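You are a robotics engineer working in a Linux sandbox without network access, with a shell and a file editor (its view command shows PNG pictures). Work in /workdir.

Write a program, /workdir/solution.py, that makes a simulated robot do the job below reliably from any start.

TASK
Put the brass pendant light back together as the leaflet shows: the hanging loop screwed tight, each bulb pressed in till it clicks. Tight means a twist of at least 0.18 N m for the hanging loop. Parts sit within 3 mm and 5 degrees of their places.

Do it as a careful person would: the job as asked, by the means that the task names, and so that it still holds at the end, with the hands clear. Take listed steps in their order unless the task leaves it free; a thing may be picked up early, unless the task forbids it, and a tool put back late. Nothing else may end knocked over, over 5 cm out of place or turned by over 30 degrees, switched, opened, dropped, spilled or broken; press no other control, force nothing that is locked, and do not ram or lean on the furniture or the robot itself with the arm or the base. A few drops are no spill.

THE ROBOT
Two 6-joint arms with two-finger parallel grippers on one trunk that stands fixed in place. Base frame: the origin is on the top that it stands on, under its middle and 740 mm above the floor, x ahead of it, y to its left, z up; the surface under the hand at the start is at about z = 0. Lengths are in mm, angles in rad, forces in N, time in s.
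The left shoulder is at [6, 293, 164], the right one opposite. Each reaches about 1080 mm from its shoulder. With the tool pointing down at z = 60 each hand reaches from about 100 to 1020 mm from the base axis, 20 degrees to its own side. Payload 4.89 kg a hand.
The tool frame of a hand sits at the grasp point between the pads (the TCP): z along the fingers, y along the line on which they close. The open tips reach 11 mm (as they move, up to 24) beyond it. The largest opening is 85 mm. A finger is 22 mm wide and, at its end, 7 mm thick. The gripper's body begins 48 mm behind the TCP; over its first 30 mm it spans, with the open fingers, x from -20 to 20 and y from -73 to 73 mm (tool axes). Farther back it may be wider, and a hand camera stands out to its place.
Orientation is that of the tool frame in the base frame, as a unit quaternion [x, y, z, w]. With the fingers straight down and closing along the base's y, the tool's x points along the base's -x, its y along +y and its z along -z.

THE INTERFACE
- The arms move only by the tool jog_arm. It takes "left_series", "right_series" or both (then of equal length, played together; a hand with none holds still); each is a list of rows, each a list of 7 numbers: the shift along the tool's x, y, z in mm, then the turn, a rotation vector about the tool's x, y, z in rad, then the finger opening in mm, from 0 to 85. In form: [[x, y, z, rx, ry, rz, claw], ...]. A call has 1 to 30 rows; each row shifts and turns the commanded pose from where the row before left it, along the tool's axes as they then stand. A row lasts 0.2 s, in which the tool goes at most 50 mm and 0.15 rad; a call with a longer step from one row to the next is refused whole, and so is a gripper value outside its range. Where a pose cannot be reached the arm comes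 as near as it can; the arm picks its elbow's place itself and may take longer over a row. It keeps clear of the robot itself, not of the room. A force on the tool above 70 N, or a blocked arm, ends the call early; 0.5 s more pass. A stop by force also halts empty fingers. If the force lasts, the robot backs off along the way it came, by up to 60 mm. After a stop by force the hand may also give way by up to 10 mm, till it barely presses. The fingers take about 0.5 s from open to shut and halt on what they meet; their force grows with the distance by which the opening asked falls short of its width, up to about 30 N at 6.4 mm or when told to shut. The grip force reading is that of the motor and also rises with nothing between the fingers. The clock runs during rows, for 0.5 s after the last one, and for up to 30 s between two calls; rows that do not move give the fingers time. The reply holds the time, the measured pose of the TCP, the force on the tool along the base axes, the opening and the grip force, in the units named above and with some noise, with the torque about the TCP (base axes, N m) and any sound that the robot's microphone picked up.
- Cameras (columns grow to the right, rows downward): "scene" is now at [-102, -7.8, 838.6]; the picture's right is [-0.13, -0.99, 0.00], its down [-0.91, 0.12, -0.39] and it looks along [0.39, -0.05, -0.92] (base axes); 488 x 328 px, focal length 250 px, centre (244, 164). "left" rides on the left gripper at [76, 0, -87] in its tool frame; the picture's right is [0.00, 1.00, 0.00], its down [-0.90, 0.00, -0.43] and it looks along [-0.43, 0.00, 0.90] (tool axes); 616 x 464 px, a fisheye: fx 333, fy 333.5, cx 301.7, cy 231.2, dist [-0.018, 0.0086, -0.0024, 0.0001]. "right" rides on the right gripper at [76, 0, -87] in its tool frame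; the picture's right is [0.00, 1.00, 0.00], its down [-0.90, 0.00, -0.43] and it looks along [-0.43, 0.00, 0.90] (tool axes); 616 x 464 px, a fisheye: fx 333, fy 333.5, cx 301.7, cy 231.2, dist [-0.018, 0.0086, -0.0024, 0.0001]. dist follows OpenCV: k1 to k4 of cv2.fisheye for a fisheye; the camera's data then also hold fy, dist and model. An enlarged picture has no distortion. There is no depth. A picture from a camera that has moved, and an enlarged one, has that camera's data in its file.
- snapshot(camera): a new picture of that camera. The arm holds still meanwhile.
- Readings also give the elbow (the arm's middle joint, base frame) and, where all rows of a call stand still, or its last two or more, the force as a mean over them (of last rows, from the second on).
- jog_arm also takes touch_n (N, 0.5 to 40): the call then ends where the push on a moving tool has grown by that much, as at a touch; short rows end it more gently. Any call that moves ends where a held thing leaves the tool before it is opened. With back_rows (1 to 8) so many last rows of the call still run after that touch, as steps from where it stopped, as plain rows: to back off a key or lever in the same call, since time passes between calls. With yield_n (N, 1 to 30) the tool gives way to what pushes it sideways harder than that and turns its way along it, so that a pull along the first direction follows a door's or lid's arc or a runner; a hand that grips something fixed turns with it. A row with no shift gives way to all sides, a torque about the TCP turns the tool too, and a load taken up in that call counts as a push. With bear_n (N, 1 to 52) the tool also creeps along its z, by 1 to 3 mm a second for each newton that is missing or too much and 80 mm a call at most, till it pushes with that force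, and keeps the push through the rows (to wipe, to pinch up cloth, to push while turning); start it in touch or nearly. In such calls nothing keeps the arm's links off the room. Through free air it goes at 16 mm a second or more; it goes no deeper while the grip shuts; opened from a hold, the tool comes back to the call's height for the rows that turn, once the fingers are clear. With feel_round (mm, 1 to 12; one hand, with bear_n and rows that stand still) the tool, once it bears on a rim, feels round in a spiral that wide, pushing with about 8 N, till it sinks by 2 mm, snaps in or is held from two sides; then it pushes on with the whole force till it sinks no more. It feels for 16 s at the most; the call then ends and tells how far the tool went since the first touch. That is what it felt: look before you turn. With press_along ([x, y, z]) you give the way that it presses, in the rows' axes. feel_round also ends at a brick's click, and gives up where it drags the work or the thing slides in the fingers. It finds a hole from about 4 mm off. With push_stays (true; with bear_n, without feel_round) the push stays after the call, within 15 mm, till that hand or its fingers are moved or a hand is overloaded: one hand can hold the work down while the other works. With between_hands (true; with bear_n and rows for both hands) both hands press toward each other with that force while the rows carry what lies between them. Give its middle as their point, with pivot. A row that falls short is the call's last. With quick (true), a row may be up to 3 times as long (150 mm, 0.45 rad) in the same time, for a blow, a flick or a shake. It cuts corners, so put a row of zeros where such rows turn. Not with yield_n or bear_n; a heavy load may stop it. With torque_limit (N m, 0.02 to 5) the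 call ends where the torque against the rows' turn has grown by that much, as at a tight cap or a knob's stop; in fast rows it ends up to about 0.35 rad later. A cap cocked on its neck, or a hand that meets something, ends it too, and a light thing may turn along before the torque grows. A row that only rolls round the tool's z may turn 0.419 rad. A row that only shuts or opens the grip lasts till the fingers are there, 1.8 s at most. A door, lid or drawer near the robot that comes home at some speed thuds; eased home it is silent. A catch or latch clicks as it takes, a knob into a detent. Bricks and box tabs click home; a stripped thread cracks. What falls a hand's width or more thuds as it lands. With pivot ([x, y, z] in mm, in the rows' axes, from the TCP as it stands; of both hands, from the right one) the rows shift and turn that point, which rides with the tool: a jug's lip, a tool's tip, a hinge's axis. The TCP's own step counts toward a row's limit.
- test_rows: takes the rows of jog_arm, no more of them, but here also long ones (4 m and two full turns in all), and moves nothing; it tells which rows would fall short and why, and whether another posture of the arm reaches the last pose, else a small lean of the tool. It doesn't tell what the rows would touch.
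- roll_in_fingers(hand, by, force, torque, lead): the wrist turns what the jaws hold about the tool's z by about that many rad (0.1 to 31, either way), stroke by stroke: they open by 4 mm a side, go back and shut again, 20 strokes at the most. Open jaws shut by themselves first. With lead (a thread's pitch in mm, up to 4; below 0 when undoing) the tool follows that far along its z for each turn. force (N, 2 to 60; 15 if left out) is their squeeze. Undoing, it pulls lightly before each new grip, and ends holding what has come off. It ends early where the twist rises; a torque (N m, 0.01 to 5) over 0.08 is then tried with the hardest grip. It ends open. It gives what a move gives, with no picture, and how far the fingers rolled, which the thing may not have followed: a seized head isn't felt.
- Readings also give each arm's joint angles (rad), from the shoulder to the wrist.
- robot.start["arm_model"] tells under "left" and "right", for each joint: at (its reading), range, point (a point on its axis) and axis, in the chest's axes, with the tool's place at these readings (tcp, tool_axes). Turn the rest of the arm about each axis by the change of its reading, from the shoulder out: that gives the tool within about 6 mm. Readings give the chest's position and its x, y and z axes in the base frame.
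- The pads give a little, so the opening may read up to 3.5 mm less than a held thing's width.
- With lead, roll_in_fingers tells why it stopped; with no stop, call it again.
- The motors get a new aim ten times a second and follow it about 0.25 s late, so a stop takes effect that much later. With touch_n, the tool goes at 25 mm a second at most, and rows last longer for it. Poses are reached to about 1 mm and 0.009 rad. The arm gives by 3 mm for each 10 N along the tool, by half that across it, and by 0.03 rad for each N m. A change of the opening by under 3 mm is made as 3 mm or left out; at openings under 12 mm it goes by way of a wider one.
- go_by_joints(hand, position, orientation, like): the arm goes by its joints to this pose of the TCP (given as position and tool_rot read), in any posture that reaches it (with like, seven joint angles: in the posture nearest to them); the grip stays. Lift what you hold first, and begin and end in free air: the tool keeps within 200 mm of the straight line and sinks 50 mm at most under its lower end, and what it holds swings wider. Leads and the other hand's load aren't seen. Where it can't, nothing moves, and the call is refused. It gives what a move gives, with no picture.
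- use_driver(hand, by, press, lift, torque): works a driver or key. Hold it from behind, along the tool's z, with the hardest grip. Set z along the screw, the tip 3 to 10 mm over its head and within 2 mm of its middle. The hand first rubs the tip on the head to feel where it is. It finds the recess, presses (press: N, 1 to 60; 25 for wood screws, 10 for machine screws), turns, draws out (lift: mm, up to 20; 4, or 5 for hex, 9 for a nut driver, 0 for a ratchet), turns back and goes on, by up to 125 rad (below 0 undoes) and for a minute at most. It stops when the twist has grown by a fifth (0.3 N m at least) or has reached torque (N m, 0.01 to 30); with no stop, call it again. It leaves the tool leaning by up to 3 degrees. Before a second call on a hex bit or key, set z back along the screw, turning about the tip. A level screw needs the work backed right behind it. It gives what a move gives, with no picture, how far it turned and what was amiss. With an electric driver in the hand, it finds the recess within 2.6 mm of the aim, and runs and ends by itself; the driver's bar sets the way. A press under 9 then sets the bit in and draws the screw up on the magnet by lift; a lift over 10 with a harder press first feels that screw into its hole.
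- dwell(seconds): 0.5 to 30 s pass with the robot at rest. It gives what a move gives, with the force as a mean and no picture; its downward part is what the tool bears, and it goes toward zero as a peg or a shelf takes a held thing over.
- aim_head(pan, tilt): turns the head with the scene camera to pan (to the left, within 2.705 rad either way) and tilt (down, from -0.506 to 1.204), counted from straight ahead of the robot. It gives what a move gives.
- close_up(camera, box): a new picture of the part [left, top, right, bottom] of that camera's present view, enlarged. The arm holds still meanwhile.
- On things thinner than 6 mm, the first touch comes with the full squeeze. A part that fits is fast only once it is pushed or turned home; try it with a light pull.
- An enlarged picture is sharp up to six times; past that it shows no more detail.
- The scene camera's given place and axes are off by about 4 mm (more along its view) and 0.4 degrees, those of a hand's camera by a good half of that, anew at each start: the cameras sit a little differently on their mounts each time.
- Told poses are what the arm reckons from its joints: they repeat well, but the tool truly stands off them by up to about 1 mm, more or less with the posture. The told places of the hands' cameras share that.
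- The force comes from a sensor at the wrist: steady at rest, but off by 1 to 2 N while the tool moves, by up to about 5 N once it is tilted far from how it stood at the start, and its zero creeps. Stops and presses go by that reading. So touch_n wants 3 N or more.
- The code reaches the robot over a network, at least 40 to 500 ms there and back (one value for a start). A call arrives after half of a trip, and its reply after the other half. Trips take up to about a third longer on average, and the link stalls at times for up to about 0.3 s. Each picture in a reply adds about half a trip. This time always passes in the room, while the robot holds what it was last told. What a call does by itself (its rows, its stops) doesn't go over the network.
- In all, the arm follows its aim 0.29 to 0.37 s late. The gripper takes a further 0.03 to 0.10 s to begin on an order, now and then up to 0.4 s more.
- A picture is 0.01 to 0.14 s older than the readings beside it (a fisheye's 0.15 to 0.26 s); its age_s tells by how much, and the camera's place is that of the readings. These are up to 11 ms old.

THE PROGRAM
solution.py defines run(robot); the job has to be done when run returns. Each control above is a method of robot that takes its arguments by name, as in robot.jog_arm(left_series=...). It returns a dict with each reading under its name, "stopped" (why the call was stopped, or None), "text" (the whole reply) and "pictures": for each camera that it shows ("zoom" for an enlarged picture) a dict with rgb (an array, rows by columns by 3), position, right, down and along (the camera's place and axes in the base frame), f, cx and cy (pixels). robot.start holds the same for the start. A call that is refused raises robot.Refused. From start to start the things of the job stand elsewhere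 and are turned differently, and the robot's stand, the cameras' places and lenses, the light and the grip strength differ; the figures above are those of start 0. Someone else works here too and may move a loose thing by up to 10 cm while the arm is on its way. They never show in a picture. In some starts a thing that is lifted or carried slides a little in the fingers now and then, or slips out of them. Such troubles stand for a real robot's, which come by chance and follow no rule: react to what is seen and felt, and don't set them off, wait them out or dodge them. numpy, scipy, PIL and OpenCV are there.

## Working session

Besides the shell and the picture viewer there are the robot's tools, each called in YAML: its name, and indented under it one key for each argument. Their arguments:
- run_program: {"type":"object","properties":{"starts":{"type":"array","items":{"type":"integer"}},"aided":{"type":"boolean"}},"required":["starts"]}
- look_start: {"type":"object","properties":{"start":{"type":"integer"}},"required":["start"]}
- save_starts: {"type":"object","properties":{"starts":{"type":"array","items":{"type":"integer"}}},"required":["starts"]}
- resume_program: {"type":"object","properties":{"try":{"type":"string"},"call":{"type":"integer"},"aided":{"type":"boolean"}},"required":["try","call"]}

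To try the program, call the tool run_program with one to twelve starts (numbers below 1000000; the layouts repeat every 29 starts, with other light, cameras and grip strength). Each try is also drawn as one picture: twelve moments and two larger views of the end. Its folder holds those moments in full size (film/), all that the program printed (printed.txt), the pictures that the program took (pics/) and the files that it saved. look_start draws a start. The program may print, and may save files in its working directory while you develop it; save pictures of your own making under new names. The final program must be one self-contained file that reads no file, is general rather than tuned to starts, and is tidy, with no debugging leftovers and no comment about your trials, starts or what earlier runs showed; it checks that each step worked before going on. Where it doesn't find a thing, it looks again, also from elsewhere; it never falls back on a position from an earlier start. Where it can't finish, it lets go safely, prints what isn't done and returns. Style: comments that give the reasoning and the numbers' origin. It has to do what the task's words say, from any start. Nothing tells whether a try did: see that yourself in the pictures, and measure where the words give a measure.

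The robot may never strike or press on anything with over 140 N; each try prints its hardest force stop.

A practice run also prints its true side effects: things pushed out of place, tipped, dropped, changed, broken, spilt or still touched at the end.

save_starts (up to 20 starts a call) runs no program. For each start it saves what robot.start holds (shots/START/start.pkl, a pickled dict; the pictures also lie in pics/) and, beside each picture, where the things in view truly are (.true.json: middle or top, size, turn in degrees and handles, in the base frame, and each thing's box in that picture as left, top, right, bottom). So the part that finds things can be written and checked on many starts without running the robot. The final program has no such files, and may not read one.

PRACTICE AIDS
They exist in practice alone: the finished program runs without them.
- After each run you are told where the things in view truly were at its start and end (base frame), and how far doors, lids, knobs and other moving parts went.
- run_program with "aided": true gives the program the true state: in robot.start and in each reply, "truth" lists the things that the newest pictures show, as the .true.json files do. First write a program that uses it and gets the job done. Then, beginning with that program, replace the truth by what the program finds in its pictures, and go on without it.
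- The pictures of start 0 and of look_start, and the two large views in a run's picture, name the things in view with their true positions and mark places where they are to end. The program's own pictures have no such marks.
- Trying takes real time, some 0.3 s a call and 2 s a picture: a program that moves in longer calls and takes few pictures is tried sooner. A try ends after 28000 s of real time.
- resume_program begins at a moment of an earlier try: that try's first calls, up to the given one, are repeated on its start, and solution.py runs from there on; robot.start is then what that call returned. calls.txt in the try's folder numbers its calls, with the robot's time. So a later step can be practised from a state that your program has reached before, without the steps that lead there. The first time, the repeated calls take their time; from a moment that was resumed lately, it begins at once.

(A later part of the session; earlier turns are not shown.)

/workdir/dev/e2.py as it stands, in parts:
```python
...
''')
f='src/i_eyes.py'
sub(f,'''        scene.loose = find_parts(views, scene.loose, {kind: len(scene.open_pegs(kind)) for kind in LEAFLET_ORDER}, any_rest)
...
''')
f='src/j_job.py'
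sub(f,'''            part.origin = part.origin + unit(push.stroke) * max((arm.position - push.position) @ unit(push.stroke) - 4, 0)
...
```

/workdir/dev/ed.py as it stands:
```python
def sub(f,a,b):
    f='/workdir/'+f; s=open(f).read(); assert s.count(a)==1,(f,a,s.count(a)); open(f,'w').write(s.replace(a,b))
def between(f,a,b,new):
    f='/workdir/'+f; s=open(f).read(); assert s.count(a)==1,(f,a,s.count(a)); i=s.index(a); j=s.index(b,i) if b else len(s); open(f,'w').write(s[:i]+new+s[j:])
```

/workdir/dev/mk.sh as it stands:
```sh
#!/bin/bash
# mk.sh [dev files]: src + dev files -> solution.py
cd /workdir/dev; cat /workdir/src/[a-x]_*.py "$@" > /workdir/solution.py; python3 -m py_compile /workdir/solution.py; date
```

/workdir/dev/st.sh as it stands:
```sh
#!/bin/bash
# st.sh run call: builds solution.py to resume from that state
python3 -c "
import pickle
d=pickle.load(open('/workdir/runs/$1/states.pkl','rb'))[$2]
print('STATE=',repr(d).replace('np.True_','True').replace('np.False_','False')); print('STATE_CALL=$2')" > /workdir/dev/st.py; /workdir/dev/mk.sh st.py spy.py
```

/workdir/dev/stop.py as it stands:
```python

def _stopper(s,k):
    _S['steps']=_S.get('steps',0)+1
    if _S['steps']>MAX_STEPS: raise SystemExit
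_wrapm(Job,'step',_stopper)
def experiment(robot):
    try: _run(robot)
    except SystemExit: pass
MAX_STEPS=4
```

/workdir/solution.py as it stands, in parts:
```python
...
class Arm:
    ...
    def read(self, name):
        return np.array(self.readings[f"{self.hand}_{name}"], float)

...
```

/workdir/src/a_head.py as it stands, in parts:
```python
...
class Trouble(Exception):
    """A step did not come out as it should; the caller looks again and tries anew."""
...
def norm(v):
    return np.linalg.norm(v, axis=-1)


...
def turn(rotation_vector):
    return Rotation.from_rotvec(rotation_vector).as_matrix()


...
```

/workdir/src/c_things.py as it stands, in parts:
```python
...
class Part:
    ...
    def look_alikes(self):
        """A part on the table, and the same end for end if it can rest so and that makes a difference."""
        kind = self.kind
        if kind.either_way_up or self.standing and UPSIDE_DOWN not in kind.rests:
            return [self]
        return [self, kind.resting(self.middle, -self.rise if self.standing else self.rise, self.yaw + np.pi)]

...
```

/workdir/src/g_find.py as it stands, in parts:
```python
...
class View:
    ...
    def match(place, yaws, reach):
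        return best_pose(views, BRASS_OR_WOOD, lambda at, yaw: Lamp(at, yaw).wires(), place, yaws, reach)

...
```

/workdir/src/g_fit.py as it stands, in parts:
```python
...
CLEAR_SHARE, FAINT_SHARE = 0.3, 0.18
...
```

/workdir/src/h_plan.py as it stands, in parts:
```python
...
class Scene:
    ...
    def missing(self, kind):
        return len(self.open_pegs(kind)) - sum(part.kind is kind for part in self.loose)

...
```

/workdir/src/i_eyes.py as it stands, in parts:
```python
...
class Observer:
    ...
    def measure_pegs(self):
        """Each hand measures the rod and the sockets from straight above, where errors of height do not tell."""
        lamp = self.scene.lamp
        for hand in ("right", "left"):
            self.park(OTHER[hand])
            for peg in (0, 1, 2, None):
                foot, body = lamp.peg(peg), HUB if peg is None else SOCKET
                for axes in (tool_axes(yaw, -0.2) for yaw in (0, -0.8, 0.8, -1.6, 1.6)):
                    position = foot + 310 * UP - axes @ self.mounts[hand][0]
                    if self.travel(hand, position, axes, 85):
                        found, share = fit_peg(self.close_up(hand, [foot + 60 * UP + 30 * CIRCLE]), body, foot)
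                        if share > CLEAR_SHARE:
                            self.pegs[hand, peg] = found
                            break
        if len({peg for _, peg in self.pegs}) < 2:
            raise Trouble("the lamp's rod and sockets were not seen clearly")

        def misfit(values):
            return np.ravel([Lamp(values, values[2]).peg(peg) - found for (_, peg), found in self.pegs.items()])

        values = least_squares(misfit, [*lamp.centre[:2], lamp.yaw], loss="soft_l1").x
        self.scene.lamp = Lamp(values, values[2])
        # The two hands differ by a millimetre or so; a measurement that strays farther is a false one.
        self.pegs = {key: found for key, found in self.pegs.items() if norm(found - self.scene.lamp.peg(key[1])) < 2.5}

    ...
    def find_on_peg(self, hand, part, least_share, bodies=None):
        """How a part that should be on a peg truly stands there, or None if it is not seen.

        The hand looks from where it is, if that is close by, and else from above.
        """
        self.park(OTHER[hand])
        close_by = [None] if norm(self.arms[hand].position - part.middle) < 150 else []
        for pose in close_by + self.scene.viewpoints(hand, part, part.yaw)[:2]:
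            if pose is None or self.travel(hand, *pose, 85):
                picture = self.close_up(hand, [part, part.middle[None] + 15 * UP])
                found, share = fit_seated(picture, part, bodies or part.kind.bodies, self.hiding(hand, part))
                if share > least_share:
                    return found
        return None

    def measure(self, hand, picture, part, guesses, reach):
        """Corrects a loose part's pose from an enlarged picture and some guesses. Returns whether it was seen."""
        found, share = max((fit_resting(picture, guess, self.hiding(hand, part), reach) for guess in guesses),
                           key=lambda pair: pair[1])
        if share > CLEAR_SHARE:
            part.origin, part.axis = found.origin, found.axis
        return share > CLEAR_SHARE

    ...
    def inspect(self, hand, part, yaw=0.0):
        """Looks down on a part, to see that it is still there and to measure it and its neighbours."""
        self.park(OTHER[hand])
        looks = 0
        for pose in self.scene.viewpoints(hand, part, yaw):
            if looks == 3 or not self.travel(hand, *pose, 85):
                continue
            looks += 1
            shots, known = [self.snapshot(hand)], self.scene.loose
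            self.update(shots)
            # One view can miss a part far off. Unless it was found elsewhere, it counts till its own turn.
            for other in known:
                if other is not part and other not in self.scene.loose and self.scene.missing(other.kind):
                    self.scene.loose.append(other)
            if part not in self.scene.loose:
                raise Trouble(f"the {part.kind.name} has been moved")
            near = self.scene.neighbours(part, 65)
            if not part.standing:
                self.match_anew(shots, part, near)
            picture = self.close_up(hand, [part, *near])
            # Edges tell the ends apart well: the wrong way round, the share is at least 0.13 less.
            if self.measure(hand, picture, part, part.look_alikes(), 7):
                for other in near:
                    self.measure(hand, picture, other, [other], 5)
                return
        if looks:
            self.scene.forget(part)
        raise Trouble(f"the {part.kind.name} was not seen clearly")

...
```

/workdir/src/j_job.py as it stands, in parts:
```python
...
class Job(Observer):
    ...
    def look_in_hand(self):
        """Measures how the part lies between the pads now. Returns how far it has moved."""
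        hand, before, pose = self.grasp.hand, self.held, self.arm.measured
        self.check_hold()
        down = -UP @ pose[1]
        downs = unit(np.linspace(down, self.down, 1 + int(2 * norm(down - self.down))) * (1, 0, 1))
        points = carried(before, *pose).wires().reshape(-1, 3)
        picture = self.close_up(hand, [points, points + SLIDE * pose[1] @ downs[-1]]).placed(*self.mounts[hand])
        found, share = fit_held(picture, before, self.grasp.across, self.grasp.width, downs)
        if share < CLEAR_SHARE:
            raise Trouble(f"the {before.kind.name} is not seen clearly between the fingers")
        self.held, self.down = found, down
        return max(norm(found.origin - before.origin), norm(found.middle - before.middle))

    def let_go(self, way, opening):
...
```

View /tmp/b.png

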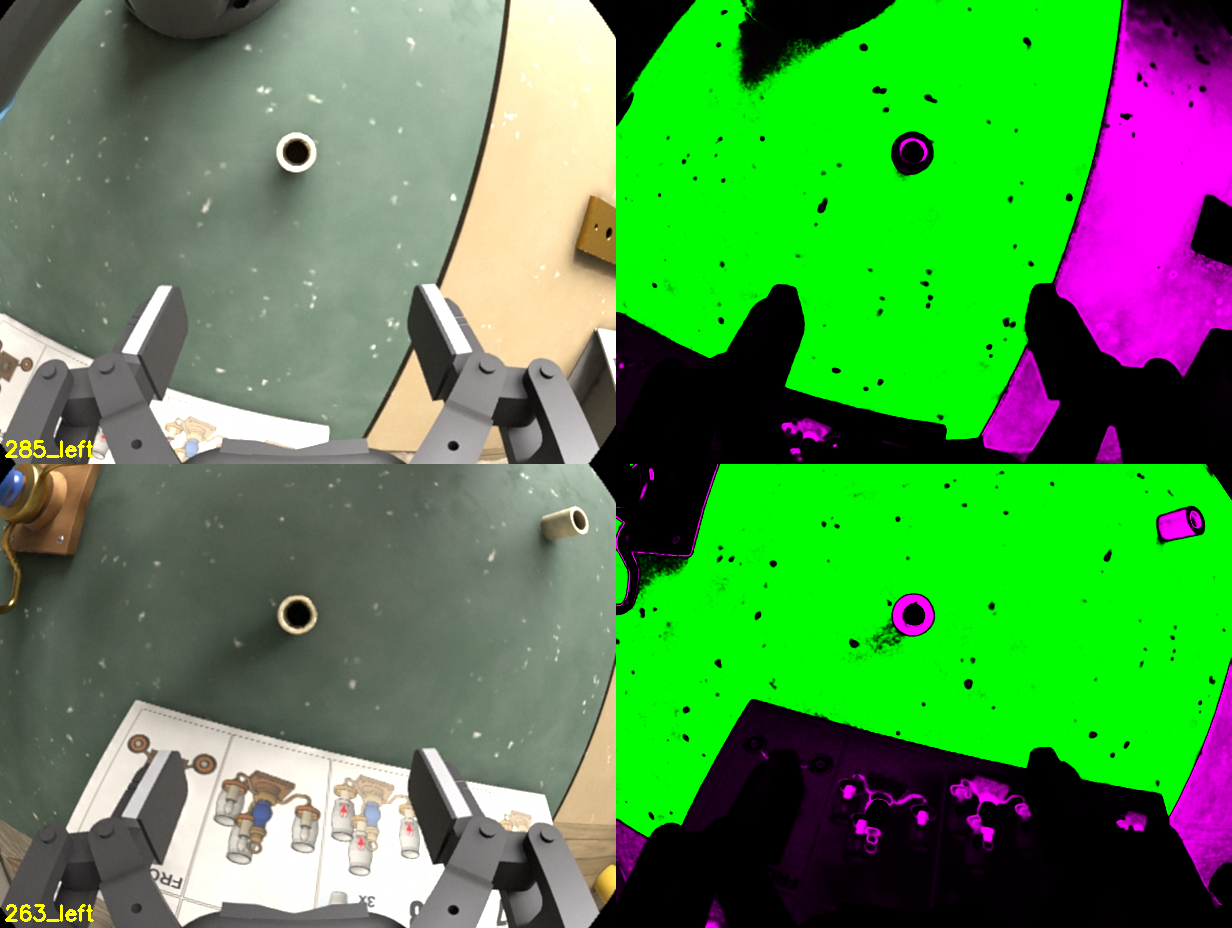

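```bash
cd /workdir/dev; python3 - <<'E'
from ed import *
sub('src/i_eyes.py','''            # One view can miss a part far off. Unless it was found elsewhere, it counts till its own turn.
            for other in known:
                if other is not part and other not in self.scene.loose and self.scene.missing(other.kind):
''','''            # Colours can miss a part that is far off or in glare. Unless it was found elsewhere, its edges decide.
            for other in known:
                if other not in self.scene.loose and self.scene.missing(other.kind):
''')
E
cd ..; for d in runs/039_*; do echo "== $d $(tail -n1 $d/log.txt)"; grep -E "TROUBLE|PRESS_HOME|REFUSED|heard: (thud|crack|[a-z]*knock)|PUSH|feel_round|holds_fast False|no travel|fall short" $d/log.txt | grep -v "sleeve has been moved\|sleeve was not seen" | cut -c1-170 | head -12; done
python3 - <<'E'
import re,glob,collections
lo=collections.defaultdict(list)
for f in glob.glob('/workdir/runs/03[39]_*/log.txt'):
    best={}
    for l in open(f):
        m=re.match(r'\s*(\d+)\s+\S+\s+(rest|held|seat) (\w+).*share ([\d.]+)(?: reach (\d))?',l)
        if m and m[5]!='5': k=(m[1],m[2]+(m[5] or ''),m[3]); best[k]=max(best.get(k,0),float(m[4]))
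    for (n,w,k),s in best.items(): lo[w,k].append((s,f.split('/')[3][-3:]+':'+n))
for k in sorted(lo): print(k,len(lo[k]),sorted(lo[k])[:4])
E
grep -n "CLEAR_SHARE.*=\|FAINT_SHARE.*=" src/*.py | head -3
```

```text
== runs/039_start149  478 1047.5 END cpu 183
 153  285.7 TROUBLE in step : the hanging loop slipped out of the fingers
 382  853.8       jog_ r {'bear_n': 10, 'feel_round': 5} at [ 397.  -145.8  144.6] F [-1.  13.7  9.6] w 18.7 |  ['the right tool went since the first touch: [-0.6, -1.3, 
== runs/039_start152  431  993.4 END cpu 177
 166  457.6 TROUBLE in reach : the amber glass dish is not between the fingers
== runs/039_start155  408 1008.9 END cpu 203
  56   85.3   plan PUSH loop at [232.1 -27.3   9.2] right from [230.8   9.5  41.8] by [-22.5 -39.    0. ] z [ 0.6  0.  -0.8] bite 7.1 gap 4.2 (29s)
== runs/039_start156  397  972.8 END cpu 148
  59  109.5 TROUBLE in reach : the candle bulb is not between the fingers
  64  128.5 TROUBLE in step : the candle bulb has been moved
== runs/039_start157  674 1452.1 END cpu 2588
== runs/039_start158  440 1108.0 END cpu 191
 343  876.8    no travel left [ -74.1 -223.9  144.2]
 347  890.8 TROUBLE in step : the candle bulb has to be taken in another way
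== runs/039_start159  452 1202.7 END cpu 217
  85  198.4    no travel left [ 471.3 -199.5  155.4]
  85  198.4 TROUBLE in put_down : the hand cannot get to where the hanging loop is to be put down
 200  592.0 TROUBLE in reach : the amber glass dish is not between the fingers
 203  601.1 TROUBLE in step : the amber glass dish has been moved
 377 1013.0       jog_ r {'bear_n': 10, 'feel_round': 5} at [425.5  70.3 133.4] F [-3.4 -1.3  0.8] w 18.7 | stopped in row 3 (right hand): it sank and bears again, or is 
== runs/039_start163  414  960.3 END cpu 149
== runs/039_start164  429 1022.2 END cpu 172
 106  200.4 TROUBLE in reach : the brass collar is not between the fingers
 109  203.2 TROUBLE in step : the brass collar has been moved
== runs/039_start170  432 1074.6 END cpu 175
 320  824.0    test_rows right hand would fall short: row 14, 16, 17, 18, 19, 20, 21, 22, 23, 24, 25, 26, 27, 28, 29, 30 (row 14: the arm would meet the robot's body; sho
 320  824.0    no travel right [ 139.7 -312.7  140. ]
 320  824.0 TROUBLE in reach : the hand cannot get to the candle bulb in this way
 325  829.4    test_rows right hand would fall short: row 12, 13, 14, 25, 26, 27, 28, 29, 30 (row 12: the arm would meet the robot's body; short by 4.0 mm and 0.07 rad; n
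 326  829.4    test_rows right hand would fall short: row 12, 13, 14, 25, 26, 27, 28, 29, 30 (row 12: the arm would meet the robot's body; short by 4.0 mm and 0.07 rad; n
 327  829.4    test_rows right hand would fall short: row 14, 15, 16, 17, 18, 19, 20, 21, 22, 23, 24, 25, 26, 27, 28, 29, 30 (row 14: the arm would meet the robot's body;
 327  829.4    no travel right [ 137.6 -314.7  140. ]
 327  829.4 TROUBLE in reach : the hand cannot get to the candle bulb in this way
== runs/039_start173  382  893.5 END cpu 153
== runs/039_start225  433 1028.2 END cpu 193
  56   83.8   plan PUSH bulb at [323.1 -93.9   9.6] left from [ 290.4 -107.7   25.8] by [45.  0.  0.] z [-0.4  0.6 -0.7] bite 12.1 gap 3.1 (16s)
('held', 'bulb') 86 [(0.37, '142:393'), (0.43, '117:397'), (0.47, '136:60'), (0.47, '158:335')]
('held', 'collar') 26 [(0.58, '159:128'), (0.59, '137:105'), (0.62, '132:123'), (0.62, '136:116')]
('held', 'column') 24 [(0.6, '149:109'), (0.6, '164:89'), (0.62, '137:84'), (0.64, '138:62')]
('held', 'dish') 72 [(0.63, '159:220'), (0.67, '131:246'), (0.68, '136:173'), (0.68, '140:175')]
('held', 'loop') 29 [(0.34, '117:149'), (0.4, '155:129'), (0.48, '117:81'), (0.48, '132:146')]
('held', 'shade') 70 [(0.41, '149:424'), (0.47, '117:437'), (0.48, '140:355'), (0.48, '152:379')]
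('held', 'sleeve') 73 [(0.4, '156:262'), (0.42, '156:242'), (0.43, '163:272'), (0.44, '142:235')]
('rest4', 'bulb') 85 [(0.09, '156:58'), (0.42, '143:301'), (0.46, '137:58'), (0.46, '155:283')]
('rest4', 'collar') 27 [(0.06, '164:105'), (0.07, '136:96'), (0.51, '163:105'), (0.54, '225:101')]
('rest4', 'column') 23 [(0.57, '136:75'), (0.62, '155:76'), (0.63, '225:79'), (0.65, '131:118')]
('rest4', 'dish') 75 [(0.06, '159:199'), (0.09, '152:165'), (0.43, '225:200'), (0.45, '138:155')]
('rest4', 'loop') 29 [(0.34, '117:143'), (0.37, '155:122'), (0.44, '138:99'), (0.44, '225:124')]
('rest4', 'shade') 70 [(0.36, '163:356'), (0.37, '163:378'), (0.39, '132:399'), (0.39, '163:399')]
('rest4', 'sleeve') 71 [(0.43, '225:241'), (0.45, '117:262'), (0.45, '155:261'), (0.47, '173:238')]
('rest7', 'bulb') 103 [(0.46, '225:62'), (0.5, '225:71'), (0.55, '155:301'), (0.55, '155:322')]
('rest7', 'collar') 28 [(0.66, '173:77'), (0.68, '144:78'), (0.68, '225:97'), (0.7, '117:118')]
('rest7', 'column') 26 [(0.7, '136:71'), (0.72, '131:114'), (0.74, '118:54'), (0.74, '158:98')]
('rest7', 'dish') 77 [(0.65, '136:205'), (0.69, '138:151'), (0.7, '136:184'), (0.74, '131:236')]
('rest7', 'loop') 32 [(0.41, '131:160'), (0.41, '155:118'), (0.42, '225:140'), (0.43, '118:95')]
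('rest7', 'shade') 74 [(0.37, '163:57'), (0.39, '159:432'), (0.41, '143:358'), (0.41, '163:53')]
('rest7', 'sleeve') 75 [(0.63, '136:269'), (0.65, '164:281'), (0.66, '155:257'), (0.67, '142:268')]
('seat', 'collar') 24 [(0.4, '164:132'), (0.45, '131:154'), (0.45, '144:95'), (0.47, '132:129')]
('seat', 'column') 24 [(0.47, '225:93'), (0.51, '131:132'), (0.51, '143:93'), (0.51, '157:89')]
('seat', 'dish') 72 [(0.33, '118:147'), (0.34, '159:248'), (0.35, '163:191'), (0.35, '170:191')]
('seat', 'shade') 102 [(0.12, '144:405'), (0.12, '144:542'), (0.12, '144:792'), (0.12, '144:958')]
('seat', 'sleeve') 72 [(0.37, '156:268'), (0.43, '149:337'), (0.43, '225:253'), (0.44, '139:272')]
src/g_fit.py:6:CLEAR_SHARE, FAINT_SHARE = 0.3, 0.18
```

```bash
cd /workdir/dev; sed -n 1,10p ../src/g_fit.py; python3 - <<'E'
from ed import *
sub('src/i_eyes.py','''    def measure(self, hand, picture, part, guesses, reach):''','''    def measure(self, hand, picture, part, guesses, reach, least_share=CLEAR_SHARE):''')
sub('src/i_eyes.py','''        if share > CLEAR_SHARE:
            part.origin, part.axis = found.origin, found.axis
        return share > CLEAR_SHARE
''','''        if share > least_share:
            part.origin, part.axis = found.origin, found.axis
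        return share > least_share
''')
sub('src/i_eyes.py','''            if self.measure(hand, picture, part, part.look_alikes(), 7):
                for other in near:''','''            # In poor light no look is clear, so the last one asks for less; the fingers will tell for sure.
            least_share = CLEAR_SHARE if looks < 3 else (CLEAR_SHARE + FAINT_SHARE) / 2
            if self.measure(hand, picture, part, part.look_alikes(), 7, least_share):
                for other in near:''')
sub('src/j_job.py','''        if share < CLEAR_SHARE:
            raise Trouble(f"the {before.kind.name} is not seen clearly between the fingers")
        self.held, self.down = found, down
        return max(norm(found.origin - before.origin), norm(found.middle - before.middle))
''','''        moved = max(norm(found.origin - before.origin), norm(found.middle - before.middle))
        # A faint outline is enough where it only confirms what is expected.
        if share < (FAINT_SHARE if moved < 1.5 else CLEAR_SHARE):
            raise Trouble(f"the {before.kind.name} is not seen clearly between the fingers")
        self.held, self.down = found, down
        return moved
''')
E
sed -i 's/^MAX_STEPS=.*/MAX_STEPS=8/' stop.py; ./st.sh 039_start157 244; ./mk.sh st.py spy.py stop.py; grep -n "close_up\|jog_arm" ../runs/039_start157/calls.txt | sed -n '/^24[3-5]:/p'
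```

```text
# ----------------------------------------------------------------------------------------------
# Close measurements in enlarged pictures. Each gives its result and the share of the edges found.
# ----------------------------------------------------------------------------------------------

# A model that lies on its part finds 0.4 to 0.8 of its edges, one beside it about 0.15.
CLEAR_SHARE, FAINT_SHARE = 0.3, 0.18


class Screen:
    """What may hide a part, in the part's own axes. `hiding` gives the distance from points in the picture's frame."""
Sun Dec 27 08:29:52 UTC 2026
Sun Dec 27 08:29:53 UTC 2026
243:243 578.0 s jog_arm
244:244 578.4 s close_up
```

resume_program:
  try: "039_start157"
  call: 244

```text
start 157: the program ran to its end; ended at 752 s after 85 calls; force stops 0; side effects: none; picture: runs/040_start157/film.png
truly, at the start (base frame, mm): amber glass dish middle [508.0, 41.0, 7.0], turned 69.0 degrees; candle sleeve middle [207.0, 535.0, 22.0], turned -52.0 degrees; frosted glass shade middle [359.0, -260.0, 50.0], turned -24.0 degrees; amber glass dish middle [379.0, 207.0, 7.0], turned -164.0 degrees; candle sleeve middle [363.0, 331.0, 22.0], turned -130.0 degrees; frosted glass shade middle [307.0, -17.0, 50.0], turned 138.0 degrees; amber glass dish middle [33.0, 188.0, 7.0], turned -134.0 degrees; candle sleeve middle [176.0, 160.0, 22.0], turned -150.0 degrees; frosted glass shade middle [341.0, -116.0, 50.0], turned -25.0 degrees; blue glass column middle [243.0, 418.0, 35.0], turned 9.0 degrees; brass collar middle [317.0, 470.0, 10.0], turned 60.0 degrees; candle bulb middle [173.0, -260.0, 10.0], turned 114.0 degrees; candle bulb middle [159.0, -131.0, 10.0], turned -48.0 degrees; candle bulb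 middle [194.0, 80.0, 10.0], turned 150.0 degrees; hanging loop middle [440.0, -210.0, 9.0], turned 3.0 degrees; leaflet middle [559.0, 425.0, 133.0], turned -90.0 degrees
truly, at the end (base frame, mm): amber glass dish middle [248.0, -21.0, 73.0], turned 69.0 degrees; candle sleeve middle [248.0, -21.0, 93.0], turned -112.0 degrees; frosted glass shade middle [359.0, -260.0, 50.0], turned -24.0 degrees; amber glass dish middle [248.0, 161.0, 73.0], turned -179.0 degrees; candle sleeve middle [248.0, 161.0, 93.0], turned -175.0 degrees; frosted glass shade middle [459.0, -99.0, 50.0], turned 138.0 degrees; amber glass dish middle [406.0, 70.0, 73.0], turned -103.0 degrees; candle sleeve middle [406.0, 70.0, 93.0], turned -165.0 degrees; frosted glass shade middle [341.0, -116.0, 50.0], turned -25.0 degrees; blue glass column middle [300.0, 70.0, 97.0], turned 8.0 degrees; brass collar middle [301.0, 70.0, 142.0], turned -16.0 degrees; candle bulb middle [405.0, 70.0, 131.0], turned 9.0 degrees; candle bulb middle [248.0, 161.0, 131.0], turned -121.0 degrees; candle bulb middle [247.0, -21.0, 131.0], turned 128.0 degrees; hanging loop middle [300.0, 70.0, 176.0], turned 62.0 degrees; leaflet middle [559.0, 425.0, 133.0], turned -90.0 degrees
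Trying again: no blue glass column was found.
Trying again: no brass collar was found.
Trying again: no hanging loop was found.
Trying again: no amber glass dish was found.
```

```bash
cd /workdir/dev; ./mk.sh; cp -r ../src /tmp/src_bak10; cd ..; cp solution.py /tmp/sol_041.py; wc solution.py; awk 'length>120{print "long",FNR}' solution.py; python3 -m pyflakes solution.py 2>&1 | head -5; python3 - <<'E'
import re,ast,collections
s=open('/workdir/solution.py').read(); t=ast.parse(s)
words=collections.Counter(re.findall(r'[A-Za-z_]\w*',s))
names=[n.name for n in ast.walk(t) if isinstance(n,(ast.FunctionDef,ast.ClassDef))]+[x.id for n in t.body if isinstance(n,ast.Assign) for tg in n.targets for x in ast.walk(tg) if isinstance(x,ast.Name)]
print('unused',[n for n in names if words[n]<2])
E
grep -n -i "open(\|pickle\|truth\|imwrite\|trial\|layout\|debug\|todo\|print(" solution.py
```

```text
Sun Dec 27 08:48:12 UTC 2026
  2603  17244 138430 solution.py
python3.13: No module named pyflakes
unused []
2573:                        print(f"Trying again: {trouble}.")
2600:        print(f"Stopped: {trouble}.")
2603:    print(f"Not done: {', '.join(left)}." if left else "The pendant light is together again.")
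```

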